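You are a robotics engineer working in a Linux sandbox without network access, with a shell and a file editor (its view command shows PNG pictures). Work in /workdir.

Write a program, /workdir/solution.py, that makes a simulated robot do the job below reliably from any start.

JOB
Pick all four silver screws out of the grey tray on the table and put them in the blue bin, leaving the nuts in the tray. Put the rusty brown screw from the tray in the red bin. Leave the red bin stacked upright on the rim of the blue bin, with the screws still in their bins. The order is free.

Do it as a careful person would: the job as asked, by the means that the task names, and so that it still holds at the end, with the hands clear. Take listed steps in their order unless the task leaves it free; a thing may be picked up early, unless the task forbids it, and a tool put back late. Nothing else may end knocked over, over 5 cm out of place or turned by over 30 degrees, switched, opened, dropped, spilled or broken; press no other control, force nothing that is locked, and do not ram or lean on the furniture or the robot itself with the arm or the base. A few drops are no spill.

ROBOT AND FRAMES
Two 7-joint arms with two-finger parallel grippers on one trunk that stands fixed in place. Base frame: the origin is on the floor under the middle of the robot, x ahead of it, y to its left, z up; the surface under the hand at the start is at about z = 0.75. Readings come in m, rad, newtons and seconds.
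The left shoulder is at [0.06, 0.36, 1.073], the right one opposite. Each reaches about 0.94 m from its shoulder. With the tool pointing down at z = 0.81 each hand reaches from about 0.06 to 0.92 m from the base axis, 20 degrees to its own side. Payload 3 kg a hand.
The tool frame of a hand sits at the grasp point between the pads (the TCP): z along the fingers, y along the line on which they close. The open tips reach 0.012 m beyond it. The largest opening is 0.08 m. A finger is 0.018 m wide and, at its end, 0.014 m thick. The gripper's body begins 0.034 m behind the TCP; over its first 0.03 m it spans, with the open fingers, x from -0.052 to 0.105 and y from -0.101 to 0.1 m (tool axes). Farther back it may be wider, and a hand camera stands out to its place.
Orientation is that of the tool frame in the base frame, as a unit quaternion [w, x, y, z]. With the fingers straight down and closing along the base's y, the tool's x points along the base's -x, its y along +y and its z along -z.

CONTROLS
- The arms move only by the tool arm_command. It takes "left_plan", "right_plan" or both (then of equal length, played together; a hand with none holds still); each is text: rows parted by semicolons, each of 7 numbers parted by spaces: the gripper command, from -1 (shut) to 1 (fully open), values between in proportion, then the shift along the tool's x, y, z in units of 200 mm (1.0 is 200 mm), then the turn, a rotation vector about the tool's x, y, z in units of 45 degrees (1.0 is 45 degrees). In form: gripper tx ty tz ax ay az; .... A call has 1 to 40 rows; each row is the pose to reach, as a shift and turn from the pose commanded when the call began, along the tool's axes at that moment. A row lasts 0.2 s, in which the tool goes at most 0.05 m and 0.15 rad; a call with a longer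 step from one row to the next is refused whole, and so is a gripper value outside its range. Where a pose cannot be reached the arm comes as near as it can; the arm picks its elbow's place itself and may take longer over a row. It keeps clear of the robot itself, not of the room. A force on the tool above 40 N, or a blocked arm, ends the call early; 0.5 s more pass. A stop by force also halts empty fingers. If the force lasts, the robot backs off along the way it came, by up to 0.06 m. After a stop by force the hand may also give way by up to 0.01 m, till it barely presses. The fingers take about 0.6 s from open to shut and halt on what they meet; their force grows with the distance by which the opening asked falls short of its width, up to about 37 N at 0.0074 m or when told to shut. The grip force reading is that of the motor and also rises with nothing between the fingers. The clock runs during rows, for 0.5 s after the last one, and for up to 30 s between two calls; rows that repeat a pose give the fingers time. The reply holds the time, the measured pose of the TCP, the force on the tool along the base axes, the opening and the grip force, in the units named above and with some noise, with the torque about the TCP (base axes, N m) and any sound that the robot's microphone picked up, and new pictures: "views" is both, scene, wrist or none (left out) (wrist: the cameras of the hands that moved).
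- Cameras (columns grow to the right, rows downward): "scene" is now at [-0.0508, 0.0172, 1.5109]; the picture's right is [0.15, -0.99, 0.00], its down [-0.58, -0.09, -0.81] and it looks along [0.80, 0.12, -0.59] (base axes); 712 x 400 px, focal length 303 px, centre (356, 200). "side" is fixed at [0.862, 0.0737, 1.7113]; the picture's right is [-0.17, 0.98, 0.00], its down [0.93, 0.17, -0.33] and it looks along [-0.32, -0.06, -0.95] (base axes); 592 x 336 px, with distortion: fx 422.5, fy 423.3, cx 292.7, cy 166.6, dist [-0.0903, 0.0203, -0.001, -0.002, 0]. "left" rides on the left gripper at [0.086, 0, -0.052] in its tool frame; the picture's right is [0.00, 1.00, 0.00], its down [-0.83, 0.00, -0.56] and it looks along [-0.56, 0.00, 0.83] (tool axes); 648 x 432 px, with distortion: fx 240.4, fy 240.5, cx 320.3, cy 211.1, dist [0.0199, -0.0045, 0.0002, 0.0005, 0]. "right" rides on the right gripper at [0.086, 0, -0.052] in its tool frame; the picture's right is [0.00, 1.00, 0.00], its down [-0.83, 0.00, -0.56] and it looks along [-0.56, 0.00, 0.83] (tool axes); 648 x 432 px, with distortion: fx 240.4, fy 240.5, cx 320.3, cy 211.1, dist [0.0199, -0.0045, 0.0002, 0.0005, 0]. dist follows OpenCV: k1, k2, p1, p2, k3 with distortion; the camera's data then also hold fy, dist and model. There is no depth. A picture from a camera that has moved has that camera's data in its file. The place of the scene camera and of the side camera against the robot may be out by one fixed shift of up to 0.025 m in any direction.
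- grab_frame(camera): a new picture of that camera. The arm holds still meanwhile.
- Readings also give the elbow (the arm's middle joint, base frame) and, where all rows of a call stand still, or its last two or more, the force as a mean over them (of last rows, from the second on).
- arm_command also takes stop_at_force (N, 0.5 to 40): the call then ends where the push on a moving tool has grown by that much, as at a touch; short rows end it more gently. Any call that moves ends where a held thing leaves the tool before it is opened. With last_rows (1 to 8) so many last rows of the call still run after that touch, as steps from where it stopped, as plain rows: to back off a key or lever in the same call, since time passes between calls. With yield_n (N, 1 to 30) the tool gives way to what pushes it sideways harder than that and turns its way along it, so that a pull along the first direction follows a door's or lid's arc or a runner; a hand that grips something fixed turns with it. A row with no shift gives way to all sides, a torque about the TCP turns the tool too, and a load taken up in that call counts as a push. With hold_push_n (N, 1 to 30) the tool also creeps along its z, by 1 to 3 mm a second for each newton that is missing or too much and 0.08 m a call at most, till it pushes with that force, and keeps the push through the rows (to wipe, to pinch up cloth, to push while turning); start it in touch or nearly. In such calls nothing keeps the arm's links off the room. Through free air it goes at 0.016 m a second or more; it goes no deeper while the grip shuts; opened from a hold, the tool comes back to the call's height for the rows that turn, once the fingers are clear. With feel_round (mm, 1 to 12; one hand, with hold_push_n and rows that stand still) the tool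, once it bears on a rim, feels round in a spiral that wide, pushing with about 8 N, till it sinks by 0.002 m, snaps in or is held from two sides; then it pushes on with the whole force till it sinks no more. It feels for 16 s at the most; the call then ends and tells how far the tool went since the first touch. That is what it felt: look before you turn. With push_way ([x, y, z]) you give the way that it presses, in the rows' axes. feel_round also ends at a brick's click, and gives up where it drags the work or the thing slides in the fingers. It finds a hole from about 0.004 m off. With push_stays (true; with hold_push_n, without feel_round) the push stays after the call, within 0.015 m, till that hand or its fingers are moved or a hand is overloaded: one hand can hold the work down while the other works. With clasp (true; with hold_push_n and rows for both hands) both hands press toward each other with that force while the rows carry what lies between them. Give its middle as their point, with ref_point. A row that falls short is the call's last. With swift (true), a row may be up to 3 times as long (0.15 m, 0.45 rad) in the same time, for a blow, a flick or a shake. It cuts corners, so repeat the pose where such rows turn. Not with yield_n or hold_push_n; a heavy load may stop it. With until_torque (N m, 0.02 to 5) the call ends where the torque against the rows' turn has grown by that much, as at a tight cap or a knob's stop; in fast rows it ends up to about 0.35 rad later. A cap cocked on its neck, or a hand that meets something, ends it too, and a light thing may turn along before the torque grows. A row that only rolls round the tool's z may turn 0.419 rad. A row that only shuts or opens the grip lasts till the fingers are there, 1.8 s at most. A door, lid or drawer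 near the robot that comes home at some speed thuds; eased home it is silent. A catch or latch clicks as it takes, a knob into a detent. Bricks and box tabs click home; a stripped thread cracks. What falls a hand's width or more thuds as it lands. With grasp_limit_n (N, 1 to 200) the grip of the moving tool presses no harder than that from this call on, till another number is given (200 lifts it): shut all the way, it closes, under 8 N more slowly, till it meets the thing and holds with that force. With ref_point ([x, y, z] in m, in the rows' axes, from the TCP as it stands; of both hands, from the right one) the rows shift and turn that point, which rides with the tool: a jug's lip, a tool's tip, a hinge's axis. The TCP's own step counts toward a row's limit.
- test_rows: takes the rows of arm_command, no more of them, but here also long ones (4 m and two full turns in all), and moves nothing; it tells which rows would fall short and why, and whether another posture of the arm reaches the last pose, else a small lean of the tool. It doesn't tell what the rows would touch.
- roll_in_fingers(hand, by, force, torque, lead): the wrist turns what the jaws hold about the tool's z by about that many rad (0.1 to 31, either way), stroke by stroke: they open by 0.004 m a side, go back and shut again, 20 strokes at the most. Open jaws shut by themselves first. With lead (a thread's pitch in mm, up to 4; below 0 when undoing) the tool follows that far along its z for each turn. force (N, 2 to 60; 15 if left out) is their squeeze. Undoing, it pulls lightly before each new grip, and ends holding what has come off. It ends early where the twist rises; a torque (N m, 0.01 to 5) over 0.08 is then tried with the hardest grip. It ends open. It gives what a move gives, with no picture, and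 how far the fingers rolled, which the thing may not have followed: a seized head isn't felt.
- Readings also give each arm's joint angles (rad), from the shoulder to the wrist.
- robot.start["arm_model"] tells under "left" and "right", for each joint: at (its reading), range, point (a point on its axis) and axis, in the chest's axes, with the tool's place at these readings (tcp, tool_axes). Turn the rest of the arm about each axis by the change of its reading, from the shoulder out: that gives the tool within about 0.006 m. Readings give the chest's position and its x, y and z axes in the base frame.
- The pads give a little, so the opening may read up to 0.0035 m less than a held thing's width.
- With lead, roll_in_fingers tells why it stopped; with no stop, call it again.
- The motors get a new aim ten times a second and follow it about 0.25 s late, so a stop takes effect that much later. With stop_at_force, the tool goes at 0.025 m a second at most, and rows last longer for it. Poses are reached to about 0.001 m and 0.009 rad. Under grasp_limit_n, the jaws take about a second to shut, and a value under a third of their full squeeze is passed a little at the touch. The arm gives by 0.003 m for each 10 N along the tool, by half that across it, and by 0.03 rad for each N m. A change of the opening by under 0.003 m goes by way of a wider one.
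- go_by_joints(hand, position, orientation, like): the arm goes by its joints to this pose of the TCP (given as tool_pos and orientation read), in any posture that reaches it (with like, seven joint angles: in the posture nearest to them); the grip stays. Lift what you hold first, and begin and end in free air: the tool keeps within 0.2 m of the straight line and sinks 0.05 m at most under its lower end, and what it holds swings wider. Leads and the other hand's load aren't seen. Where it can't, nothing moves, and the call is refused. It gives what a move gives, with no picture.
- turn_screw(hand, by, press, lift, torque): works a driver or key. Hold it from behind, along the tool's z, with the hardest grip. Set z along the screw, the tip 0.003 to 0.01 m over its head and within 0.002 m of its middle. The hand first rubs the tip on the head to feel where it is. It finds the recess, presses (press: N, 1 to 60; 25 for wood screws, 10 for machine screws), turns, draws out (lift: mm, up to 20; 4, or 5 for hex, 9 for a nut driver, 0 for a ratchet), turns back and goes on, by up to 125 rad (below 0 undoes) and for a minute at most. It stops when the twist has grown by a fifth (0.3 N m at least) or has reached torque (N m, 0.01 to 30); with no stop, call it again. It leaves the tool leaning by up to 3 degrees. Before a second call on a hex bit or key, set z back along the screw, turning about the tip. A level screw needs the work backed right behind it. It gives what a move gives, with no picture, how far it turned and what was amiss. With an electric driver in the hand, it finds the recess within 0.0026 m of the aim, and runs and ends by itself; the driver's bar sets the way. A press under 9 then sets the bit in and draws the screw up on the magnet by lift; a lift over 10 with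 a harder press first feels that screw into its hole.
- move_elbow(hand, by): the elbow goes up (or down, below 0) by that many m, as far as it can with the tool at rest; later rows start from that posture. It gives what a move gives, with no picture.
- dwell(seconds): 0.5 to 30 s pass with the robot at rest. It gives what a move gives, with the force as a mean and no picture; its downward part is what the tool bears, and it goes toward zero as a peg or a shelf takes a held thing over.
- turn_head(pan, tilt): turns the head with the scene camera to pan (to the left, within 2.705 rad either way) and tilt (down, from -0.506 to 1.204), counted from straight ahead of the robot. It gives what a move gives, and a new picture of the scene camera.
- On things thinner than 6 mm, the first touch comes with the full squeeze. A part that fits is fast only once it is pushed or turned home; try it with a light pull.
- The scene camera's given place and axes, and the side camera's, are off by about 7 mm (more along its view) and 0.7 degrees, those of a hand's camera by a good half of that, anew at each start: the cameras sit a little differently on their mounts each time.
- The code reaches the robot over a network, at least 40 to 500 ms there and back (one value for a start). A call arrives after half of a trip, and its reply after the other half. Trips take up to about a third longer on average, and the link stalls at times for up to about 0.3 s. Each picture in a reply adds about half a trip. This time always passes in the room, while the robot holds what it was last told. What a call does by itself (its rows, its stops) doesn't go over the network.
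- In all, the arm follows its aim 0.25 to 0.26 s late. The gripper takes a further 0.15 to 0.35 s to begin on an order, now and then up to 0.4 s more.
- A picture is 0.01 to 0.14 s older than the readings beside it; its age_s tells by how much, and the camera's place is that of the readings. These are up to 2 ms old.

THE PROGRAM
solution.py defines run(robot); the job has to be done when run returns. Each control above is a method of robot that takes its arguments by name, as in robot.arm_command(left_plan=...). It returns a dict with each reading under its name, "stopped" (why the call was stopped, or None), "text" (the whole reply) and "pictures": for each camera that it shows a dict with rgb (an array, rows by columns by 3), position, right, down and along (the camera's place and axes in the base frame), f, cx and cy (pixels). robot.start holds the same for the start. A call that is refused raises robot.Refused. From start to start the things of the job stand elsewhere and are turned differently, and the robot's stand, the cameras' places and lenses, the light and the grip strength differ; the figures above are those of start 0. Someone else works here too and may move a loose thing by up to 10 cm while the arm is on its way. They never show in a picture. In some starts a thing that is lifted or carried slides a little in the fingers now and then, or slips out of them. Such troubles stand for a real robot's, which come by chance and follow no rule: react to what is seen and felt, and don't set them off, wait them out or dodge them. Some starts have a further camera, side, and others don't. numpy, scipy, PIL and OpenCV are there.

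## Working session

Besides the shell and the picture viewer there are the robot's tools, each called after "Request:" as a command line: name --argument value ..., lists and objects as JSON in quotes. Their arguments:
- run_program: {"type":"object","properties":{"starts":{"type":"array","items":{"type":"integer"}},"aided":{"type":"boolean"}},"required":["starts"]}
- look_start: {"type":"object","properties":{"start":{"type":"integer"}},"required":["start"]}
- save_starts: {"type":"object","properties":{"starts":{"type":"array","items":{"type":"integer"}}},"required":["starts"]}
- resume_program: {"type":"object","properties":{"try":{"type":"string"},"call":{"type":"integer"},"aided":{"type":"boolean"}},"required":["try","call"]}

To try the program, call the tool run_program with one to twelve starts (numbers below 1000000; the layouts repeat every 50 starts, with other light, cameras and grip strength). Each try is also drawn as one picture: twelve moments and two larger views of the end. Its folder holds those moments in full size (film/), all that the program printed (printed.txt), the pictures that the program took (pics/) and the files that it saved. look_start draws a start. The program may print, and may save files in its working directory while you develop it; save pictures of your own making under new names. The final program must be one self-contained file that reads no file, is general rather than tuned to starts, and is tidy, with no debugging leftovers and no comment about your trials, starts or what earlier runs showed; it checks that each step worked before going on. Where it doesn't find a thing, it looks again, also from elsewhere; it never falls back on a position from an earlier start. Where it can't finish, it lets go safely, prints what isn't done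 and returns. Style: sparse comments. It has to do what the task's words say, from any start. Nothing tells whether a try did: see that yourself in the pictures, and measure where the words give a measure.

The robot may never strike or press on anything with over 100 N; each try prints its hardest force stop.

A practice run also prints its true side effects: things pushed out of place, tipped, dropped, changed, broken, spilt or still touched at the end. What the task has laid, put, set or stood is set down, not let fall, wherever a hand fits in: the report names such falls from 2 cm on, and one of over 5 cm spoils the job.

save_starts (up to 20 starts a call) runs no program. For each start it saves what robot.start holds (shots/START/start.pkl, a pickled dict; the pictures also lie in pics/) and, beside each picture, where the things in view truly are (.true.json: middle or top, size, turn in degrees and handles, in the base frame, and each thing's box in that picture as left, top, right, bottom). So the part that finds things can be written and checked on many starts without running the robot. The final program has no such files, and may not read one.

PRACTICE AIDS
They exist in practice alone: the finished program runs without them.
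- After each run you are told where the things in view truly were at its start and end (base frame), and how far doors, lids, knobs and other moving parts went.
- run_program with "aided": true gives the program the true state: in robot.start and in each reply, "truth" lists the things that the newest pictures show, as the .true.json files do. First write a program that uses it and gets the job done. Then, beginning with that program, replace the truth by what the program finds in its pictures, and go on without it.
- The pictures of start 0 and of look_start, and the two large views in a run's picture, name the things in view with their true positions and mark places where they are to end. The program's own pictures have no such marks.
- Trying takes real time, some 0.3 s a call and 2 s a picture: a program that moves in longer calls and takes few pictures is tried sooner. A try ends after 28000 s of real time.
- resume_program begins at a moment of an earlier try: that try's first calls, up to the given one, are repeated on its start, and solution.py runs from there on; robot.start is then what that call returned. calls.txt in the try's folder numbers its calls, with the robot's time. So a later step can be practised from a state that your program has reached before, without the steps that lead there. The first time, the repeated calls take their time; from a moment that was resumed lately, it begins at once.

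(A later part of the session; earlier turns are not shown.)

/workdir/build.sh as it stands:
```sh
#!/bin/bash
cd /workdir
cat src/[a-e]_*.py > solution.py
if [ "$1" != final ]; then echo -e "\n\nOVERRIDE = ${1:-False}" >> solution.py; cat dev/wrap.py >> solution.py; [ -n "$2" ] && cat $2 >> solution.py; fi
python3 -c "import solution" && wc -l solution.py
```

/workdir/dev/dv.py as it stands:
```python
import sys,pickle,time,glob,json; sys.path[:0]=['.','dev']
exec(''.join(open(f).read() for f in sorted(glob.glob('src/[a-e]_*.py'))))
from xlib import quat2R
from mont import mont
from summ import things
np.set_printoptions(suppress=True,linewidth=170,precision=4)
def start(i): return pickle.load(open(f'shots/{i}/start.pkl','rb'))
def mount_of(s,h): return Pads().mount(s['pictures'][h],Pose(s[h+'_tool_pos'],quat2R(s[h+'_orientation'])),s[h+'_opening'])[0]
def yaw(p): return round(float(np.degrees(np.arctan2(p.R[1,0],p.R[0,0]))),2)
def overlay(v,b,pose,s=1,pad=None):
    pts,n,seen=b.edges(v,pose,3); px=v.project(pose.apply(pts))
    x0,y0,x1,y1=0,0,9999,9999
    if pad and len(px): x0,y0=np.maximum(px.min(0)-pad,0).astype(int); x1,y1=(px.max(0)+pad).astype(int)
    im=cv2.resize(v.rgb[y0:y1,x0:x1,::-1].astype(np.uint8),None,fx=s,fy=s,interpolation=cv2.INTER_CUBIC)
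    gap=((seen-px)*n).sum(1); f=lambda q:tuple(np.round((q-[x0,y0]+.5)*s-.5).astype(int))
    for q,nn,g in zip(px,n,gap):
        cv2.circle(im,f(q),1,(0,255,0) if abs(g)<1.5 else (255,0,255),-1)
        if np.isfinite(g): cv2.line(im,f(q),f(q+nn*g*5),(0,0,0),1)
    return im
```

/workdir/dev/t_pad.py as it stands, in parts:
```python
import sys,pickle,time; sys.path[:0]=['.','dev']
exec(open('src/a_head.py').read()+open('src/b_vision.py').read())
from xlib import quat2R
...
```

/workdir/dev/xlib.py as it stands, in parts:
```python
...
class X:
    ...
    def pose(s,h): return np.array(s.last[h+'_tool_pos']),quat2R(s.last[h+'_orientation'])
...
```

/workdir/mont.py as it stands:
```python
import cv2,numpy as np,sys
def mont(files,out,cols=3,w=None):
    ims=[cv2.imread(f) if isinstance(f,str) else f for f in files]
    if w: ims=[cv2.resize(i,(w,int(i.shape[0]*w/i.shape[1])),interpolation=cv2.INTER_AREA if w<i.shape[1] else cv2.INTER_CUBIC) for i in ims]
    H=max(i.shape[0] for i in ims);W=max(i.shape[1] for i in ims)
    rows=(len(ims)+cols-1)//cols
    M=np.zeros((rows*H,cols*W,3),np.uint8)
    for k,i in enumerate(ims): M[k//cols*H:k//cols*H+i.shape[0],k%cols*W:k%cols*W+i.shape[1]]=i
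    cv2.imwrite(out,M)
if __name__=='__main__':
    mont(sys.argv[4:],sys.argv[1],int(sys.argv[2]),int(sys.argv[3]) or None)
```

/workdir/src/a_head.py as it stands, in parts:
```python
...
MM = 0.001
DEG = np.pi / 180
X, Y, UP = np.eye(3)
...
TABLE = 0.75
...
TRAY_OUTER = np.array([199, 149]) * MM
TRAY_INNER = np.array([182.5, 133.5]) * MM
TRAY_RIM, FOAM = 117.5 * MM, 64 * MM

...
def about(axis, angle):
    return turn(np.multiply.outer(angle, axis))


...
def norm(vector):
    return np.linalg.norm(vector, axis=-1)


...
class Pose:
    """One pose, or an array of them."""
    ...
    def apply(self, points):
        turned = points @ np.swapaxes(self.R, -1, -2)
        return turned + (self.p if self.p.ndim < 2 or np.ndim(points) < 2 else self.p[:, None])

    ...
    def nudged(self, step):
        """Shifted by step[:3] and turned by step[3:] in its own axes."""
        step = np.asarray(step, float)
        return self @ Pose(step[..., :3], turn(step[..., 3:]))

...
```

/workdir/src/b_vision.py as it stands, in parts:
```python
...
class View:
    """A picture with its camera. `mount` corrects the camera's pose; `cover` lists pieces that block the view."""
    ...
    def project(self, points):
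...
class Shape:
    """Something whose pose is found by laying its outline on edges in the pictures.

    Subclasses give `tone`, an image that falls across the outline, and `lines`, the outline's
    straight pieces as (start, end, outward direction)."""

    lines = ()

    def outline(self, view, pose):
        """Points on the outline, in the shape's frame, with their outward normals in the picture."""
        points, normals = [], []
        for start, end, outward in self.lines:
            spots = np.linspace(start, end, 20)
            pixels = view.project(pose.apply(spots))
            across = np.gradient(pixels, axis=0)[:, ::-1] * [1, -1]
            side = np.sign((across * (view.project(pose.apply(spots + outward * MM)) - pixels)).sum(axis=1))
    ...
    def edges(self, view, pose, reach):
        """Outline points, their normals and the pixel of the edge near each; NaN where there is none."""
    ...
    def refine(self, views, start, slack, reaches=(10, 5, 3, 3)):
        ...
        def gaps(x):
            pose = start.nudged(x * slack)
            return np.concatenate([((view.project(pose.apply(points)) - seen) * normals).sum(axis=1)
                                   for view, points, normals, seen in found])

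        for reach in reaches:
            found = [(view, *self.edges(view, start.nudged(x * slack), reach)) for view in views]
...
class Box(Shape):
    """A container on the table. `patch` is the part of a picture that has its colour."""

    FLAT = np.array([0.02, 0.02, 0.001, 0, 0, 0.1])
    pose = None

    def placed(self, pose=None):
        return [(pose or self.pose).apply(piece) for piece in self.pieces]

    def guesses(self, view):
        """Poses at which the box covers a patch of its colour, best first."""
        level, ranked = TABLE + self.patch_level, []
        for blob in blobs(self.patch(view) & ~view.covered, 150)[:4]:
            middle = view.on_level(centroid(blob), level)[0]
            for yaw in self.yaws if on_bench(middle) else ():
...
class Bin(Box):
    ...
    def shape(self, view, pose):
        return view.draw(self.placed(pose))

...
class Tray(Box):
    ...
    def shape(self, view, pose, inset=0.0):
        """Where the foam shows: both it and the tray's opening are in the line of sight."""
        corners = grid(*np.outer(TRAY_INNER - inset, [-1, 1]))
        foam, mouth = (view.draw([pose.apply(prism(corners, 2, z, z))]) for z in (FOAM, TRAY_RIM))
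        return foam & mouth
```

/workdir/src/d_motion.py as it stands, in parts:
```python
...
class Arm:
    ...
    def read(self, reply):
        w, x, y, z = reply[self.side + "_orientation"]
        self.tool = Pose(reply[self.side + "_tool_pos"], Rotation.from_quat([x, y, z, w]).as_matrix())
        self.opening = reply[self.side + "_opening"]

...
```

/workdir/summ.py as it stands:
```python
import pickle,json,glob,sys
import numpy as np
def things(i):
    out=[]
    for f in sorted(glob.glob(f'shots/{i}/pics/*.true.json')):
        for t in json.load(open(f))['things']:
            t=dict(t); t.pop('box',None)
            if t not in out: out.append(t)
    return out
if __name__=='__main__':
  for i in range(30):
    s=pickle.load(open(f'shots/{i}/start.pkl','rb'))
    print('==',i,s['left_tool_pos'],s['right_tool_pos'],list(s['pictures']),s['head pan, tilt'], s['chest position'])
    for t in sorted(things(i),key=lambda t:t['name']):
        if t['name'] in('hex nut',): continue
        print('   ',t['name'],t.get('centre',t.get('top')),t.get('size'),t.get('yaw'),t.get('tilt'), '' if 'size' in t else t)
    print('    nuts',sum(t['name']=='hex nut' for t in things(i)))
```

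```bash
cd /workdir && cut -c1-260 runs/007_start9/printed.txt | head -120; ls runs/007_start9 runs/007_start9/pics | head -30
```

```text
    calibrate left () -> [-0.0023  0.0032  0.0055  0.0009  0.0017  0.0055]
    calibrate right () -> [ 0.0012  0.0037 -0.0063 -0.     -0.001  -0.003 ]
[10s] locate (red bin)
    find red bin ((v3), [0.2391 0.0552 0.75  ] yaw 100.0 p/r -0.0/0.0) -> ([0.2335 0.037  0.7507] yaw 96.2 p/r -0.0/0.0, 0.9869)
    find red bin ((v3, v4), [0.2335 0.037  0.7507] yaw 96.2 p/r -0.0/0.0) -> ([0.234  0.0374 0.7495] yaw 96.4 p/r -0.0/0.0, 0.9049)
[26s] locate (blue bin)
    find blue bin ((v6), [0.4806 0.3589 0.75  ] yaw 180.0 p/r -0.0/0.0) -> ([0.4706 0.3328 0.75  ] yaw -179.3 p/r -0.0/0.0, 0.9946)
    find blue bin ((v6, v7), [0.4706 0.3328 0.75  ] yaw -179.3 p/r -0.0/0.0) -> ([0.4724 0.3329 0.7503] yaw -179.2 p/r -0.0/0.0, 0.8984)
[48s] survey ()
[48s] locate (tray)
    find tray ((v9), [ 0.5675 -0.0386  0.75  ] yaw 0.0 p/r -0.0/0.0) -> ([ 0.5522 -0.0499  0.7513] yaw -0.2 p/r -0.0/0.0, 1.0000)
    find tray ((v9, v10), [ 0.5522 -0.0499  0.7513] yaw -0.2 p/r -0.0/0.0) -> ([ 0.5558 -0.0505  0.7502] yaw -0.1 p/r -0.0/0.0, 0.9447)
    find tray ((v9, v10, v11), [ 0.5558 -0.0505  0.7502] yaw -0.1 p/r -0.0/0.0) -> ([ 0.556  -0.0502  0.7503] yaw -0.2 p/r -0.0/0.0, 0.9317)
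    scan (v9, v10, v11) nuts 5 | lying/silver/0@[ 0.494 -0.111]:0.73 err 1.3 | lying/silver/0@[ 0.615 -0.112]:0.69 err 2.5 | standing/silver/0@[ 0.566 -0.111]:0.66 err 1.2 | standing/silver/0@[0.506 0.01 ]:0.66 err 0.2 | lying/rusty/0@[ 0.494 -0.05 ]:0.64 err 
[75s] pick (lying/silver/0@[ 0.494 -0.111]:0.73)
no hand can take hold of the screw
[75s] pick (lying/silver/0@[ 0.615 -0.112]:0.69)
no hand can take hold of the screw
[75s] pick (standing/silver/0@[ 0.566 -0.111]:0.66)
    plan_pick  (standing/silver/0@[ 0.566 -0.111]:0.66) -> (left, hold(open 0.022, along -0.008))
    scan (v12, v13) nuts 0 | standing/silver/0@[ 0.566 -0.11 ]:0.84 err 0.2 | lying/silver/0@[ 0.615 -0.11 ]:0.73 err 1.1
    plan_pick  (standing/silver/0@[ 0.566 -0.11 ]:0.84) -> (left, hold(open 0.022, along -0.008))
    scan (v14) nuts 0 | standing/silver/0@[ 0.566 -0.11 ]:0.92 err 0.2
    feel left ([ 0.5658 -0.11    0.8357] yaw 45.0 p/r -0.0/1.5) -> False at [ 0.5658 -0.1098  0.836 ] yaw 44.9 p/r 0.0/1.6
    set_grip left (0) -> 0.005
[112s] deposit (left, blue bin)
[112s] locate (blue bin, left)
    find blue bin ((v15), [0.4724 0.3329 0.7503] yaw -179.2 p/r -0.0/0.0) -> ([0.4722 0.3334 0.7505] yaw -179.3 p/r -0.0/0.0, 0.9920)
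    refine blue bin (v16) step [0.4704 0.612  0.0026 0.     0.     0.1473] share 0.77
    feel left ([0.4361 0.3409 0.787 ] yaw 75.7 p/r -0.0/-0.0, 3) -> False at [0.4362 0.3416 0.7871] yaw 75.9 p/r -0.2/-0.0
    set_grip left (0.0220) -> 0.022
[129s] pick (standing/silver/0@[0.506 0.01 ]:0.66)
    plan_pick  (standing/silver/0@[0.506 0.01 ]:0.66) -> (left, hold(open 0.022, along -0.008))
    scan (v17, v18) nuts 0 | standing/silver/0@[0.506 0.01 ]:0.79 err 0.2 | lying/rusty/0@[ 0.494 -0.05 ]:0.65 err 0.5
    plan_pick  (standing/silver/0@[0.506 0.01 ]:0.79) -> (left, hold(open 0.022, along -0.008))
    scan (v19) nuts 0 | standing/silver/0@[0.505 0.01 ]:0.88 err 1.0
    feel left ([0.505  0.0095 0.8357] yaw 180.0 p/r -0.0/1.5) -> False at [0.504  0.0098 0.836 ] yaw -179.8 p/r 0.1/1.4
    set_grip left (0) -> 0.0049
[150s] deposit (left, blue bin)
[150s] locate (blue bin, left)
    find blue bin ((v20), [0.4722 0.3334 0.7505] yaw -179.3 p/r -0.0/0.0) -> ([0.4705 0.3326 0.7502] yaw -179.3 p/r -0.0/0.0, 0.8745)
    refine blue bin (v21) step [-1.2184  0.4037 -0.3888  0.      0.     11.1081] share 0.61
    feel left ([0.4346 0.3242 0.7867] yaw 105.7 p/r -0.0/-0.0, 3) -> False at [0.4346 0.3236 0.7877] yaw 105.8 p/r 0.1/-0.1
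    set_grip left (0.0220) -> 0.0216
[168s] survey ()
[168s] locate (tray)
    find tray ((v22), [ 0.556  -0.0502  0.7503] yaw -0.2 p/r -0.0/0.0) -> ([ 0.5523 -0.0501  0.7515] yaw -0.1 p/r -0.0/0.0, 0.9884)
    find tray ((v22, v23), [ 0.5523 -0.0501  0.7515] yaw -0.1 p/r -0.0/0.0) -> ([ 0.5571 -0.0513  0.7512] yaw -0.1 p/r -0.0/0.0, 0.6094)
    find tray ((v22, v23, v24), [ 0.5571 -0.0513  0.7512] yaw -0.1 p/r -0.0/0.0) -> ([ 0.5576 -0.0503  0.7513] yaw -0.1 p/r -0.0/0.0, 0.6655)
    scan (v22, v23, v24) nuts 4 | lying/silver/0@[ 0.494 -0.111]:0.74 err 1.5 | lying/silver/0@[ 0.615 -0.111]:0.73 err 1.5 | lying/rusty/0@[ 0.494 -0.05 ]:0.66 err 0.7 | lying/silver/230@[ 0.613 -0.03 ]:0.49 FALSE | standing/silver/0@[0.613 0.023]:0.48 FALSE 
[190s] pick (lying/silver/0@[ 0.494 -0.111]:0.74)
no hand can take hold of the screw
[190s] pick (lying/silver/0@[ 0.615 -0.111]:0.73)
no hand can take hold of the screw
[190s] survey ()
[190s] locate (tray)
    find tray ((v25), [ 0.5576 -0.0503  0.7513] yaw -0.1 p/r -0.0/0.0) -> ([ 0.5587 -0.0508  0.7517] yaw -0.2 p/r -0.0/0.0, 1.0000)
    find tray ((v25, v26), [ 0.5587 -0.0508  0.7517] yaw -0.2 p/r -0.0/0.0) -> ([ 0.5559 -0.0513  0.7509] yaw -0.3 p/r -0.0/0.0, 0.8764)
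    find tray ((v25, v26, v27), [ 0.5559 -0.0513  0.7509] yaw -0.3 p/r -0.0/0.0) -> ([ 0.5547 -0.0511  0.7508] yaw -0.1 p/r -0.0/0.0, 0.7560)
    scan (v25, v26, v27) nuts 4 | lying/silver/0@[ 0.493 -0.111]:0.78 err 1.7 | lying/silver/0@[ 0.615 -0.112]:0.73 err 2.3 | lying/rusty/0@[ 0.494 -0.05 ]:0.65 err 0.6 | lying/silver/250@[ 0.611 -0.03 ]:0.55 FALSE | lying/silver/60@[ 0.638 -0.006]:0.49 FALSE 
[208s] pick (lying/silver/0@[ 0.493 -0.111]:0.78)
no hand can take hold of the screw
[208s] pick (lying/silver/0@[ 0.615 -0.112]:0.73)
no hand can take hold of the screw
[208s] survey ()
[208s] locate (tray)
    find tray ((v28), [ 0.5547 -0.0511  0.7508] yaw -0.1 p/r -0.0/0.0) -> ([ 0.5533 -0.0496  0.7516] yaw -0.1 p/r -0.0/0.0, 0.9362)
    find tray ((v28, v29), [ 0.5533 -0.0496  0.7516] yaw -0.1 p/r -0.0/0.0) -> ([ 0.5568 -0.051   0.751 ] yaw 0.2 p/r -0.0/0.0, 0.6382)
    find tray ((v28, v29, v30), [ 0.5568 -0.051   0.751 ] yaw 0.2 p/r -0.0/0.0) -> ([ 0.5571 -0.0498  0.7513] yaw -0.1 p/r -0.0/0.0, 0.6722)
    scan (v28, v29, v30) nuts 3 | lying/silver/0@[ 0.493 -0.112]:0.72 err 2.0 | lying/silver/0@[ 0.614 -0.112]:0.72 err 1.8 | lying/rusty/0@[ 0.493 -0.051]:0.65 err 1.3 | lying/silver/60@[ 0.637 -0.006]:0.51 FALSE | lying/silver/260@[ 0.611 -0.029]:0.50 FALSE 
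[226s] pick (lying/silver/0@[ 0.493 -0.112]:0.72)
no hand can take hold of the screw
[226s] pick (lying/silver/0@[ 0.614 -0.112]:0.72)
no hand can take hold of the screw
[226s] survey ()
[226s] locate (tray)
    find tray ((v31), [ 0.5571 -0.0498  0.7513] yaw -0.1 p/r -0.0/0.0) -> ([ 0.5588 -0.0508  0.7518] yaw -0.2 p/r -0.0/0.0, 1.0000)
    find tray ((v31, v32), [ 0.5588 -0.0508  0.7518] yaw -0.2 p/r -0.0/0.0) -> ([ 0.5559 -0.0513  0.7508] yaw -0.3 p/r -0.0/0.0, 0.8603)
    find tray ((v31, v32, v33), [ 0.5559 -0.0513  0.7508] yaw -0.3 p/r -0.0/0.0) -> ([ 0.5548 -0.0512  0.7508] yaw -0.1 p/r -0.0/0.0, 0.7578)
    scan (v31, v32, v33) nuts 4 | lying/silver/0@[ 0.494 -0.111]:0.78 err 1.3 | lying/silver/0@[ 0.615 -0.111]:0.76 err 1.5 | lying/rusty/0@[ 0.494 -0.05 ]:0.69 err 0.6 | lying/silver/250@[ 0.611 -0.03 ]:0.55 FALSE | lying/silver/250@[ 0.638 -0.004]:0.48 FALSE
[244s] pick (lying/silver/0@[ 0.494 -0.111]:0.78)
no hand can take hold of the screw
[244s] pick (lying/silver/0@[ 0.615 -0.111]:0.76)
no hand can take hold of the screw
[244s] survey ()
[244s] locate (tray)
    find tray ((v34), [ 0.5548 -0.0512  0.7508] yaw -0.1 p/r -0.0/0.0) -> ([ 0.5532 -0.0496  0.7515] yaw -0.1 p/r -0.0/0.0, 0.9362)
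    find tray ((v34, v35), [ 0.5532 -0.0496  0.7515] yaw -0.1 p/r -0.0/0.0) -> ([ 0.5569 -0.051   0.7511] yaw 0.3 p/r -0.0/0.0, 0.6050)
    find tray ((v34, v35, v36), [ 0.5569 -0.051   0.7511] yaw 0.3 p/r -0.0/0.0) -> ([ 0.5574 -0.05    0.7512] yaw -0.0 p/r -0.0/0.0, 0.6700)
    scan (v34, v35, v36) nuts 3 | lying/silver/0@[ 0.614 -0.112]:0.73 err 2.1 | lying/silver/0@[ 0.493 -0.111]:0.72 err 1.2 | lying/rusty/0@[ 0.493 -0.051]:0.63 err 1.2 | lying/silver/60@[ 0.636 -0.007]:0.52 FALSE | standing/silver/0@[ 0.582 -0.018]:0.51 FALSE
[262s] pick (lying/silver/0@[ 0.614 -0.112]:0.73)
no hand can take hold of the screw
[262s] pick (lying/silver/0@[ 0.493 -0.111]:0.72)
no hand can take hold of the screw
[262s] survey ()
[262s] locate (tray)
    find tray ((v37), [ 0.5574 -0.05    0.7512] yaw -0.0 p/r -0.0/0.0) -> ([ 0.5589 -0.0508  0.7518] yaw -0.1 p/r -0.0/0.0, 1.0000)
    find tray ((v37, v38), [ 0.5589 -0.0508  0.7518] yaw -0.1 p/r -0.0/0.0) -> ([ 0.556  -0.0513  0.7508] yaw -0.3 p/r -0.0/0.0, 0.8492)
    find tray ((v37, v38, v39), [ 0.556  -0.0513  0.7508] yaw -0.3 p/r -0.0/0.0) -> ([ 0.5546 -0.0511  0.7509] yaw -0.1 p/r -0.0/0.0, 0.7118)
    scan (v37, v38, v39) nuts 5 | lying/silver/0@[ 0.494 -0.111]:0.78 err 1.3 | lying/silver/0@[ 0.615 -0.111]:0.72 err 1.4 | lying/rusty/0@[ 0.494 -0.05 ]:0.69 err 0.6 | lying/silver/250@[ 0.612 -0.03 ]:0.55 FALSE | lying/silver/60@[ 0.638 -0.006]:0.49 FALSE
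[281s] pick (lying/silver/0@[ 0.494 -0.111]:0.78)
no hand can take hold of the screw
[281s] pick (lying/silver/0@[ 0.615 -0.111]:0.72)
no hand can take hold of the screw
[281s] survey ()
[281s] locate (tray)
    find tray ((v40), [ 0.5546 -0.0511  0.7509] yaw -0.1 p/r -0.0/0.0) -> ([ 0.553  -0.0495  0.7513] yaw -0.1 p/r -0.0/0.0, 0.9362)
    find tray ((v40, v41), [ 0.553  -0.0495  0.7513] yaw -0.1 p/r -0.0/0.0) -> ([ 0.5572 -0.0507  0.7508] yaw 0.2 p/r -0.0/0.0, 0.5714)
    find tray ((v41), [ 0.5572 -0.0507  0.7508] yaw 0.2 p/r -0.0/0.0) -> ([ 0.5574 -0.0528  0.7516] yaw -0.2 p/r -0.0/0.0, 0.7944)
    find tray ((v42), [ 0.5574 -0.0528  0.7516] yaw -0.2 p/r -0.0/0.0) -> ([ 0.5575 -0.0527  0.7514] yaw -0.2 p/r -0.0/0.0, 0.8704)
    find tray ((v42, v43), [ 0.5575 -0.0527  0.7514] yaw -0.2 p/r -0.0/0.0) -> ([ 0.5551 -0.0512  0.7505] yaw 0.3 p/r -0.0/0.0, 0.6618)
      #145 test_rows right hand would fall short: row 16, 17, 18, 19, 20, 21 (row 16: joint 2, 7 at its end (1 is at the shoulder); short by 0.002 m and 1.239 rad; another posture of the arm reaches the last pose)
      #146 test_rows right hand would fall short: row 30, 31, 32, 33, 34, 35, 36, 37, 38, 39 (row 30: joint 7 at its end (1 is at the shoulder); short by 0.0 m and 1.396 rad; another posture of the arm reaches the last po
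      #147 test_rows right hand would fall short: row 15, 16, 17, 18, 19, 20, 21, 22 (row 15: joint 7 at its end (1 is at the shoulder); short by 0.001 m and 1.431 rad; another posture of the arm reaches the last pose)
    find tray ((v42, v43, v44), [ 0.5551 -0.0512  0.7505] yaw 0.3 p/r -0.0/0.0) -> ([ 0.5551 -0.0521  0.7504] yaw -0.0 p/r -0.0/0.0, 0.7068)
    scan (v42, v43, v44) nuts 3 | lying/silver/0@[ 0.614 -0.112]:0.71 err 2.1 | lying/silver/0@[ 0.494 -0.111]:0.70 err 1.2 | lying/silver/250@[ 0.611 -0.03 ]:0.60 FALSE | lying/rusty/0@[ 0.493 -0.05 ]:0.58 err 1.1 | lying/silver/230@[ 0.638 -0.005]:0.53 FALSE
[310s] pick (lying/silver/0@[ 0.614 -0.112]:0.71)
no hand can take hold of the screw
[310s] pick (lying/silver/0@[ 0.494 -0.111]:0.70)
no hand can take hold of the screw
runs/007_start9:
calls.txt
film
film.png
log.pkl
pics
printed.txt
solution.py

runs/007_start9/pics:
000_left.json
000_left.png
000_right.json
000_right.png
000_scene.json
000_scene.png
000_side.json
000_side.png
001_left.json
001_left.png
003_right.json
003_right.png
006_scene.json
006_scene.png
010_left.json
010_left.png
014_left.json
014_left.png
017_scene.json
017_scene.png
```

```bash
cd /workdir && cat >> dev/dv.py <<'EOF'
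def unpack(d):
    v=View.__new__(View); v.rgb=cv2.imdecode(d['png'],1).astype(np.float32); v.light=255*(v.rgb/255)**1.6
    v.pose=Pose(d['p'],d['R']); v.focal,v.centre,v.dist=d['focal'],d['centre'],d['dist']
    v.covered=np.unpackbits(d['covered'])[:v.rgb.shape[0]*v.rgb.shape[1]].reshape(v.rgb.shape[:2])>0; v.truth=d['truth']; return v
def load(run):
    V,L=pickle.load(open(glob.glob(f'runs/{run}*/log.pkl')[0],'rb')); return V,L
NAMES={'tray':'grey tray','red bin':'red parts bin','blue bin':'blue parts bin'}
def truepose(v,name):
    for t in v.truth:
        if t['name']==NAMES[name]: return Pose([*t['centre'][:2],TABLE],about(UP,(t['yaw']-(0 if name=='tray' else 90))*DEG))
def box_of(name): return Tray() if name=='tray' else Bin(name.split()[0])
EOF
cat > dev/t1.py <<'EOF'
exec(open('dev/dv.py').read())
V,L=load('007')
ims=[]
for i in (22,23,24,9):
    v=unpack(V[i]); print([ (t['centre'],t['yaw']) for t in v.truth if 'tray' in t['name']], v.pose.p)
    ims.append(overlay(v,Tray(),truepose(v,'tray'),1.5))
cv2.imwrite('v/a.png',np.vstack([np.hstack(ims[:2]),np.hstack(ims[2:])]))
EOF
python3 dev/t1.py
```

```text
[([0.556, -0.05, 0.809], -90.0)] [ 0.4646 -0.0243  1.053 ]
[([0.556, -0.05, 0.809], -90.0)] [ 0.6186 -0.1181  1.0554]
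[] [0.6735 0.0134 1.0339]Traceback (most recent call last):
  File "/workdir/dev/t1.py", line 6, in <module>
    ims.append(overlay(v,Tray(),truepose(v,'tray'),1.5))
               ~~~~~~~^^^^^^^^^^^^^^^^^^^^^^^^^^^^^^^^^
  File "<string>", line 11, in overlay
  File "<string>", line 272, in edges
  File "<string>", line 247, in outline
AttributeError: 'NoneType' object has no attribute 'apply'
```

View /workdir/v/a.png

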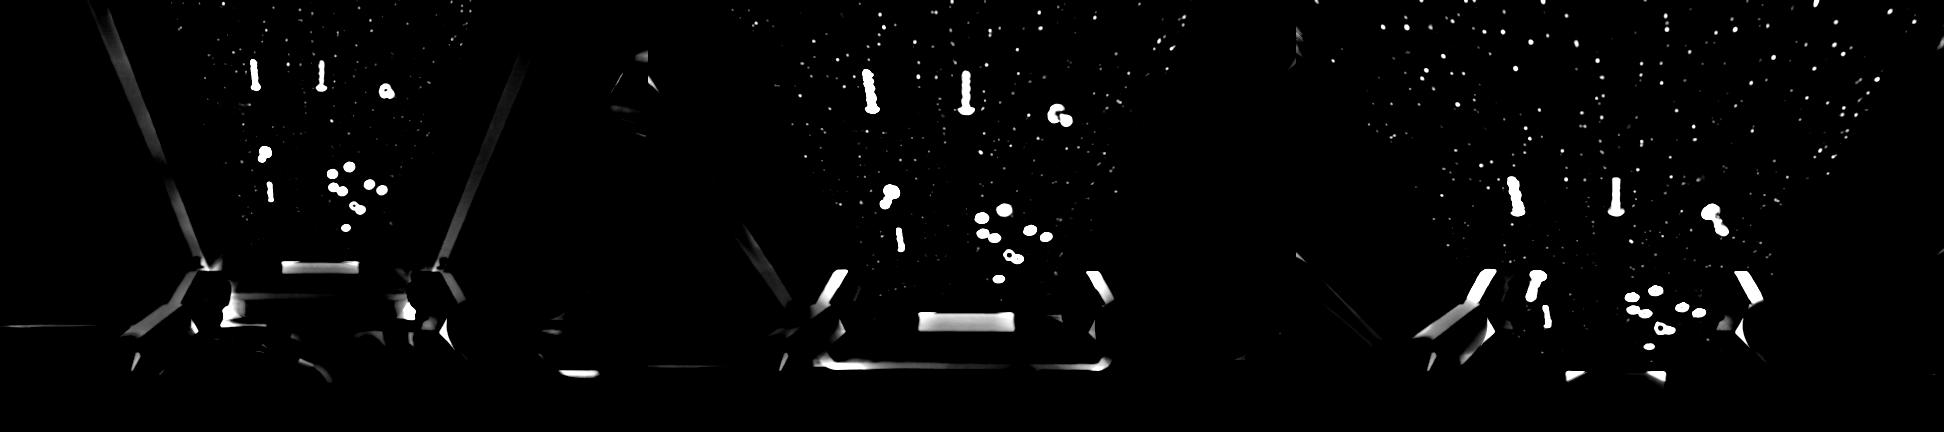

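```bash
cd /workdir && cat > dev/t1.py <<'EOF'
exec(open('dev/dv.py').read())
V,L=load('007')
ims=[]
for i in (22,23,24,9):
    v=unpack(V[i])
    ims.append(overlay(v,Tray(),Pose([.556,-.05,.75],np.eye(3)),1.5))
cv2.imwrite('v/a.png',np.vstack([np.hstack(ims[:2]),np.hstack(ims[2:])]))
EOF
python3 dev/t1.py
```

```text
(no output)
```

View /workdir/v/a.png

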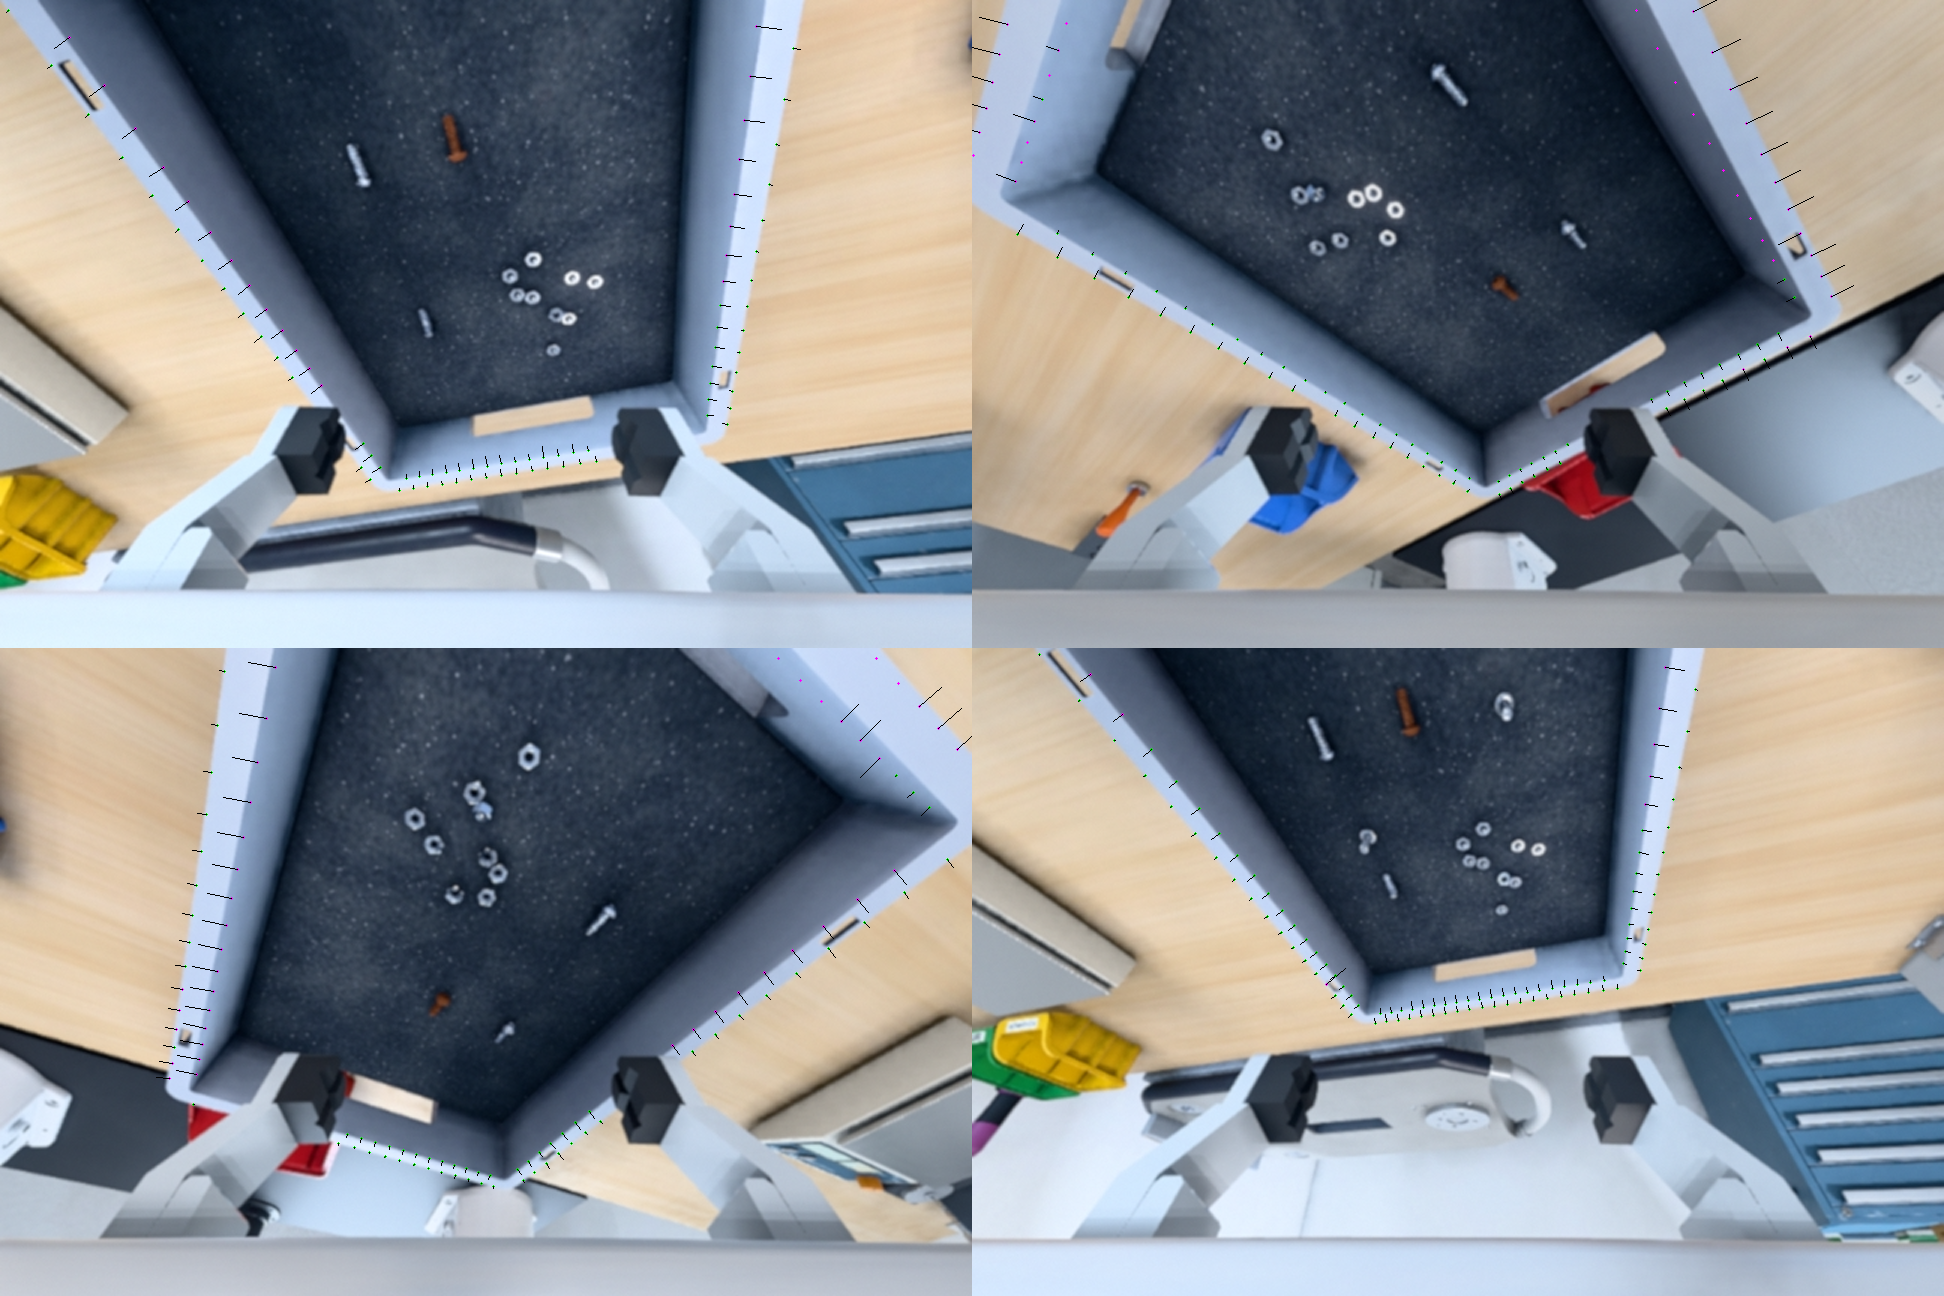

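```bash
cd /workdir && cat > dev/t2.py <<'EOF'
exec(open('dev/dv.py').read())
V,L=load('007')
idx=[9,10,11,22,23,24,25,26,27,28,29,30,42,43,44]
vs=[unpack(V[i]) for i in idx]
import re
T=Tray(); P=Pose([.556,-.05,.75],np.eye(3))
calls=[l for l in open('runs/007_start9/calls.txt')]
found=[(v,*T.edges(v,P,4)) for v in vs]
cams=[int(abs(v.focal[0]-vs[0].focal[0])>1e-6 or abs(v.centre[0]-vs[0].centre[0])>1e-6) for v in vs]; print(cams,[v.focal for v in vs[:1]])
import copy
def res(x):
    out=[]
    for (v,p,n,s),c in zip(found,cams):
        q=p.copy(); outer=(np.abs(np.abs(p[:,0])-TRAY_OUTER[0])<1e-6)|(np.abs(np.abs(p[:,1])-TRAY_OUTER[1])<1e-6)
        q[outer,:2]*=1+x[:2]*MM/TRAY_OUTER; q[~outer,:2]*=1+x[2:4]*MM/TRAY_INNER; q[:,2]+=x[4]*MM
        w=copy.copy(v); w.pose=v.pose.nudged(x[8+6*c:14+6*c]*MM)
        out.append(((w.project(P.nudged([x[5]*MM,x[6]*MM,0,0,0,x[7]*MM]).apply(q))-s)*n).sum(1))
    return np.append(np.nan_to_num(np.concatenate(out)),x[8:]*np.tile([.5,.5,.5,.1,.1,.1],2))
r=least_squares(res,np.zeros(20),loss='soft_l1',f_scale=.5)
print(np.std(res(np.zeros(20))),np.std(r.fun),np.median(abs(r.fun))); print(r.x[:8]); print(r.x[8:].reshape(2,6))
EOF
python3 dev/t2.py
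```

```text
[0, 0, 0, 0, 0, 0, 0, 0, 0, 0, 0, 0, 0, 0, 0] [array([240.4, 240.5])]
1.9302093469411084 1.6074368873937255 0.2112965549454897
[-0.3287 -0.224   0.4024  1.0127  1.021  -0.2285 -0.605  -2.5127]
[[-0.3824  1.3993  1.1753 -1.0161  1.5956 -0.516 ]
 [ 0.      0.      0.      0.      0.      0.    ]]
```

```bash
cd /workdir && python3 - <<'EOF'
import re
def sub(f,a,b):
    s=open(f).read(); assert s.count(a)==1,(f,a,s.count(a)); open(f,'w').write(s.replace(a,b))
sub('src/a_head.py','TRAY_INNER = np.array([182.5, 133.5])','TRAY_INNER = np.array([183, 134])')
sub('src/a_head.py','117.5 * MM, 64','118.5 * MM, 64')
sub('src/b_vision.py','[0.02, 0.02, 0.001, 0, 0, 0.1]','[0.02, 0.02, 0, 0, 0, 0.1]')
sub('src/b_vision.py','''            return np.concatenate([((view.project(pose.apply(points)) - seen) * normals).sum(axis=1)
                                   for view, points, normals, seen in found])
''','''            return np.concatenate([((view.project(pose.apply(points)) - seen) * normals).sum(axis=1)
                                   / np.hypot(1, self.play * view.focal[0] / norm(pose.apply(points) - view.pose.p))
                                   for view, points, normals, seen in found])
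''')
sub('src/b_vision.py','''    lines = ()
''','''    lines, play = (), 0.0
''')
sub('src/b_vision.py','''    pose = None

    def placed''','''    pose, play = None, 0.7 * MM

    def placed''')
EOF
cat > dev/sub.py <<'EOF'
def sub(f,a,b):
    f='/workdir/src/'+{'a':'a_head','b':'b_vision','c':'c_parts','d':'d_motion','e':'e_job'}[f]+'.py' if len(f)==1 else f
    s=open(f).read(); assert s.count(a)==1,(f,a,s.count(a)); open(f,'w').write(s.replace(a,b))
EOF
./build.sh True
```

```text
1257 solution.py
```

Request:
run_program --starts '[9,0]' --aided true

```text
start 9: the program ran to its end; ended at 380 s after 183 calls; force stops 0; side effects: none; picture: runs/008_start9/film.png
truly, at the start (base frame, m): button head screw middle [0.506, 0.01, 0.826], turned -90.0 degrees; blue parts bin middle [0.472, 0.333, 0.787], turned -89.0 degrees; button head screw middle [0.494, -0.11, 0.819], turned -90.0 degrees; button head screw middle [0.566, -0.11, 0.826], turned -90.0 degrees; button head screw middle [0.614, -0.11, 0.819], turned -90.0 degrees; rusty screw middle [0.494, -0.05, 0.819], turned -90.0 degrees; red parts bin middle [0.235, 0.038, 0.787], turned -174.0 degrees; blue bin's stacking rim top [0.473, 0.333, 0.819], turned -89.0 degrees; hex nut middle [0.591, -0.037, 0.817], turned -71.0 degrees; hex nut middle [0.582, -0.018, 0.817], turned -105.0 degrees; hex nut middle [0.608, -0.035, 0.817], turned -48.0 degrees; grey tray middle [0.556, -0.05, 0.809], turned -90.0 degrees; hex nut middle [0.613, -0.024, 0.817], turned -85.0 degrees; foam insert middle [0.556, -0.05, 0.784], turned -90.0 degrees; hex nut middle [0.604, 0.007, 0.817], turned -62.0 degrees; hex nut middle [0.633, -0.009, 0.82], turned -139.0 degrees
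truly, at the end (base frame, m): blue parts bin middle [0.472, 0.331, 0.787], turned -89.0 degrees; rusty screw middle [0.444, 0.337, 0.827], turned -18.0 degrees; red parts bin middle [0.471, 0.331, 0.857], turned -89.0 degrees; blue bin's stacking rim top [0.473, 0.331, 0.819], turned -89.0 degrees; gauge lifting knob middle [0.5, -0.815, 0.919], slid to -0.0 (shut 0.0, open 0.025); scale power key middle [0.472, -0.549, 0.784], slid to -0.0 (shut 0.0, open 0.002); scale tare key middle [0.472, -0.585, 0.784], slid to -0.0 (shut 0.0, open 0.002); gauge power key middle [0.485, -0.815, 0.886], slid to -0.0 (shut 0.0, open 0.002); scale part dial middle [0.481, -0.692, 0.793], turned to -45.0 degrees (shut -45.0, open 45.0); counting scale middle [0.57, -0.62, 0.782], turned -90.0 degrees; pick-up magnet middle [0.58, 0.56, 0.783], turned -90.0 degrees; thickness gauge middle [0.525, -0.815, 0.842], turned -90.0 degrees; tapped test plate middle [0.56, 0.74, 0.76], turned -90.0 degrees
truly, parts that move: scale power key slides from 0 (shut) to 2 (open) mm: -0 at the start, -0 to -0 on the way, -0 at the end; scale tare key slides from 0 (shut) to 2 (open) mm: -0 at the start, -0 to -0 on the way, -0 at the end; scale part dial turns from -45 (shut) to 45 (open) degrees: -45 at the start, -45 to -45 on the way, -45 at the end; gauge lifting knob slides from 0 (shut) to 25 (open) mm: -0 at the start, -0 to -0 on the way, -0 at the end; gauge power key slides from 0 (shut) to 2 (open) mm: -0 at the start, -0 to -0 on the way, -0 at the end
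 (v36) step [ 0.3947 -0.2476  0.      0.      0.      0.2223] share 0.94
    feel left ([0.2292 0.0587 0.7778] yaw -173.8 p/r 10.0/-7.9, 3) -> False at [0.2292 0.0585 0.7771] yaw -173.8 p/r 10.1/-7.7
    set_grip left (0.0220) -> 0.0218
[310s] stack ()
[310s] locate (blue bin)
    find blue bin ((v37), [0.4708 0.3326 0.75  ] yaw -179.3 p/r -0.0/0.0) -> ([0.4707 0.3324 0.75  ] yaw -179.3 p/r -0.0/0.0, 0.8770)
    find blue bin ((v37, v38), [0.4707 0.3324 0.75  ] yaw -179.3 p/r -0.0/0.0) -> ([0.4721 0.3328 0.75  ] yaw -179.1 p/r -0.0/0.0, 0.8896)
[323s] locate (red bin)
    find red bin ((v39), [0.2336 0.0374 0.75  ] yaw 96.2 p/r -0.0/0.0) -> ([0.2352 0.0388 0.75  ] yaw 96.2 p/r -0.0/0.0, 0.9965)
    find red bin ((v39, v40), [0.2352 0.0388 0.75  ] yaw 96.2 p/r -0.0/0.0) -> ([0.2347 0.0384 0.75  ] yaw 96.2 p/r -0.0/0.0, 0.9368)
[335s] take_red ()
    refine red bin (v41) step [ 0.7072  0.3531  0.      0.      0.     -2.6116] share 0.98
    feel left ([0.193  0.0218 0.801 ] yaw 96.2 p/r 0.0/0.0, 3) -> False at [0.1926 0.0213 0.801 ] yaw 96.2 p/r 0.0/0.2
    set_grip left (0) -> 0.0082
[346s] place_red (left, [-0.012   0.0432  0.051 ] yaw -0.0 p/r 0.0/0.0)
      #169 TRUTH red parts bin [0.235, 0.038, 0.787] -174.0 -> [0.472, 0.334, 0.885] -89.0 tilt 5
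      #170 STOP stopped in row 1 (left hand): the force on the tool changed by as much as was asked; the commanded pose now lies on the row's line, as far along as th
    feel left ([0.4843 0.2883 0.8657] yaw -179.1 p/r 0.0/5.0, 2) -> True at [0.4848 0.2888 0.8702] yaw -179.0 p/r -0.1/4.9
ledge True 0.06903386910309896
    feel left ([0.4843 0.2833 0.8722] yaw -179.1 p/r 0.0/5.0, 6) -> False at [0.4844 0.284  0.8727] yaw -179.0 p/r -0.1/4.9
    feel left ([0.4843 0.2878 0.872 ] yaw -179.1 p/r 0.0/0.0, 4) -> False at [0.4838 0.288  0.8725] yaw -179.4 p/r -0.0/-0.2
      #174 STOP stopped in row 1 (left hand): the force on the tool changed by as much as was asked; the commanded pose now lies on the row's line, as far along as th
    feel left ([0.4843 0.2878 0.867 ] yaw -179.1 p/r 0.0/0.0, 2) -> True at [0.4839 0.2878 0.87  ] yaw -179.4 p/r 0.1/-0.0
seated True 0.06897614562021383
    set_grip left (0.0320) -> 0.0322
      #179 TRUTH red parts bin [0.472, 0.334, 0.885] -89.0 -> [0.471, 0.331, 0.857] -89.0 tilt 0
    refine red bin (v43, v44) step [  1.3664   2.765   -0.3267  20.1423 -21.6629  -4.2378] share 0.96
stack 0.9642105263157895 [ 0.0014  0.0028 -0.0003  0.0201 -0.0217 -0.0042]
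cpu 24 clock 379.5 views 45

start 0: the program ran to its end; ended at 307 s after 181 calls; force stops 0; side effects: none; picture: runs/008_start0/film.png
truly, at the start (base frame, m): button head screw middle [0.7, -0.038, 0.826], turned -90.0 degrees; blue parts bin middle [0.671, 0.18, 0.787], turned -178.0 degrees; button head screw middle [0.688, -0.158, 0.819], turned -90.0 degrees; button head screw middle [0.76, -0.158, 0.826], turned -90.0 degrees; button head screw middle [0.808, -0.158, 0.819], turned -90.0 degrees; rusty screw middle [0.688, -0.098, 0.819], turned -90.0 degrees; red parts bin middle [0.519, 0.284, 0.787], turned 179.0 degrees; blue bin's stacking rim top [0.671, 0.179, 0.819], turned -178.0 degrees; grey tray middle [0.75, -0.098, 0.809], turned -90.0 degrees; hex nut middle [0.785, -0.085, 0.817], turned -71.0 degrees; hex nut middle [0.776, -0.066, 0.817], turned -105.0 degrees; foam insert middle [0.75, -0.098, 0.784], turned -90.0 degrees; hex nut middle [0.802, -0.083, 0.817], turned -48.0 degrees; hex nut middle [0.807, -0.072, 0.817], turned -85.0 degrees; hex nut middle [0.798, -0.041, 0.817], turned -62.0 degrees; hex nut middle [0.827, -0.057, 0.82], turned -139.0 degrees
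truly, at the end (base frame, m): button head screw middle [0.658, 0.214, 0.765], turned -115.0 degrees; blue parts bin middle [0.669, 0.18, 0.787], turned -177.0 degrees; button head screw middle [0.678, 0.221, 0.757], turned -118.0 degrees; button head screw middle [0.685, 0.204, 0.757], turned 116.0 degrees; button head screw middle [0.688, 0.156, 0.757], turned 143.0 degrees; rusty screw middle [0.661, 0.189, 0.827], turned 71.0 degrees; red parts bin middle [0.669, 0.181, 0.857], turned -177.0 degrees; blue bin's stacking rim top [0.669, 0.179, 0.819], turned -177.0 degrees; gauge lifting knob middle [0.5, -0.765, 0.919], slid to -0.0 (shut 0.0, open 0.025); gauge power key middle [0.485, -0.765, 0.886], slid to -0.0 (shut 0.0, open 0.002); scale tare key middle [0.472, -0.535, 0.784], slid to -0.0 (shut 0.0, open 0.002); scale part dial middle [0.481, -0.642, 0.793], turned to -45.0 degrees (shut -45.0, open 45.0); scale power key middle [0.472, -0.499, 0.784], slid to -0.0 (shut 0.0, open 0.002); counting scale middle [0.57, -0.57, 0.782], turned -90.0 degrees; thickness gauge middle [0.525, -0.765, 0.842], turned -90.0 degrees; pick-up magnet middle [0.58, 0.61, 0.783], turned -90.0 degrees
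truly, parts that move: gauge lifting knob slides from 0 (shut) to 25 (open) mm: -0 at the start, -0 to -0 on the way, -0 at the end; scale tare key slides from 0 (shut) to 2 (open) mm: -0 at the start, -0 to -0 on the way, -0 at the end; scale part dial turns from -45 (shut) to 45 (open) degrees: -45 at the start, -45 to -45 on the way, -45 at the end; scale power key slides from 0 (shut) to 2 (open) mm: -0 at the start, -0 to -0 on the way, -0 at the end; top right small parts cabinet drawer slides from 0 (shut) to 125 (open) mm: 0 at the start, 0 to 0 on the way, 0 at the end; gauge power key slides from 0 (shut) to 2 (open) mm: -0 at the start, -0 to -0 on the way, -0 at the end
 yaw 89.6 p/r -0.0/0.0, 0.9620)
    refine red bin (v36) step [-0.7444 -0.1151  0.      0.      0.     -5.9451] share 0.92
    feel left ([0.5222 0.3055 0.7778] yaw -0.4 p/r 10.0/7.9, 3) -> False at [0.5212 0.307  0.7773] yaw -0.5 p/r 10.2/8.0
    set_grip left (0.0220) -> 0.0218
[251s] stack ()
[251s] locate (blue bin)
    find blue bin ((v37), [0.6698 0.1795 0.75  ] yaw 92.6 p/r -0.0/0.0) -> ([0.6718 0.1791 0.75  ] yaw 92.6 p/r -0.0/0.0, 0.9608)
    find blue bin ((v37, v38), [0.6718 0.1791 0.75  ] yaw 92.6 p/r -0.0/0.0) -> ([0.6707 0.1793 0.75  ] yaw 92.8 p/r -0.0/0.0, 0.8900)
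[261s] locate (red bin)
    find red bin ((v39), [0.52   0.2838 0.75  ] yaw 89.6 p/r -0.0/0.0) -> ([0.5178 0.2837 0.75  ] yaw 89.4 p/r -0.0/0.0, 0.9692)
    find red bin ((v39, v40), [0.5178 0.2837 0.75  ] yaw 89.4 p/r -0.0/0.0) -> ([0.5188 0.2837 0.75  ] yaw 89.3 p/r -0.0/0.0, 0.8694)
[271s] take_red ()
    refine red bin (v41) step [ 1.1935 -0.7453  0.      0.      0.      0.7005] share 1.00
    feel left ([0.4755 0.2722 0.801 ] yaw 89.3 p/r 0.0/0.0, 3) -> False at [0.4765 0.2717 0.8007] yaw 89.4 p/r 0.1/-0.1
    set_grip left (0) -> 0.008
[282s] place_red (left, [-0.012   0.0432  0.051 ] yaw -0.0 p/r 0.0/0.0)
      #167 TRUTH red parts bin [0.519, 0.284, 0.787] 179.0 -> [0.67, 0.182, 0.888] -177.0 tilt 5
      #168 STOP stopped in row 1 (left hand): the force on the tool changed by as much as was asked; the commanded pose now lies on the row's line, as far along as th
    feel left ([0.6267 0.1656 0.8657] yaw 92.8 p/r 0.0/5.0, 2) -> True at [0.6258 0.1663 0.8696] yaw 92.8 p/r -0.2/5.0
ledge True 0.06846223058296141
    feel left ([0.6217 0.1654 0.8716] yaw 92.8 p/r 0.0/5.0, 6) -> False at [0.6213 0.1656 0.872 ] yaw 92.8 p/r 0.4/5.1
    feel left ([0.6261 0.1656 0.8715] yaw 92.8 p/r 0.0/0.0, 4) -> False at [0.6257 0.1653 0.8708] yaw 92.8 p/r -0.0/-0.2
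      #172 STOP stopped in row 1 (left hand): the force on the tool changed by as much as was asked; the commanded pose now lies on the row's line, as far along as th
    feel left ([0.6261 0.1656 0.8665] yaw 92.8 p/r 0.0/0.0, 2) -> True at [0.6262 0.1656 0.8696] yaw 92.8 p/r -0.0/0.0
seated True 0.0686
    set_grip left (0.0320) -> 0.0319
      #177 TRUTH red parts bin [0.67, 0.182, 0.888] -177.0 -> [0.669, 0.181, 0.857] -177.0 tilt 0
    refine red bin (v43, v44) step [ 0.7789  2.7168 -0.2623 16.7478 -8.9014  1.5326] share 0.92
stack 0.9191919191919192 [ 0.0008  0.0027 -0.0003  0.0167 -0.0089  0.0015]
cpu 21 clock 306.8 views 45
```

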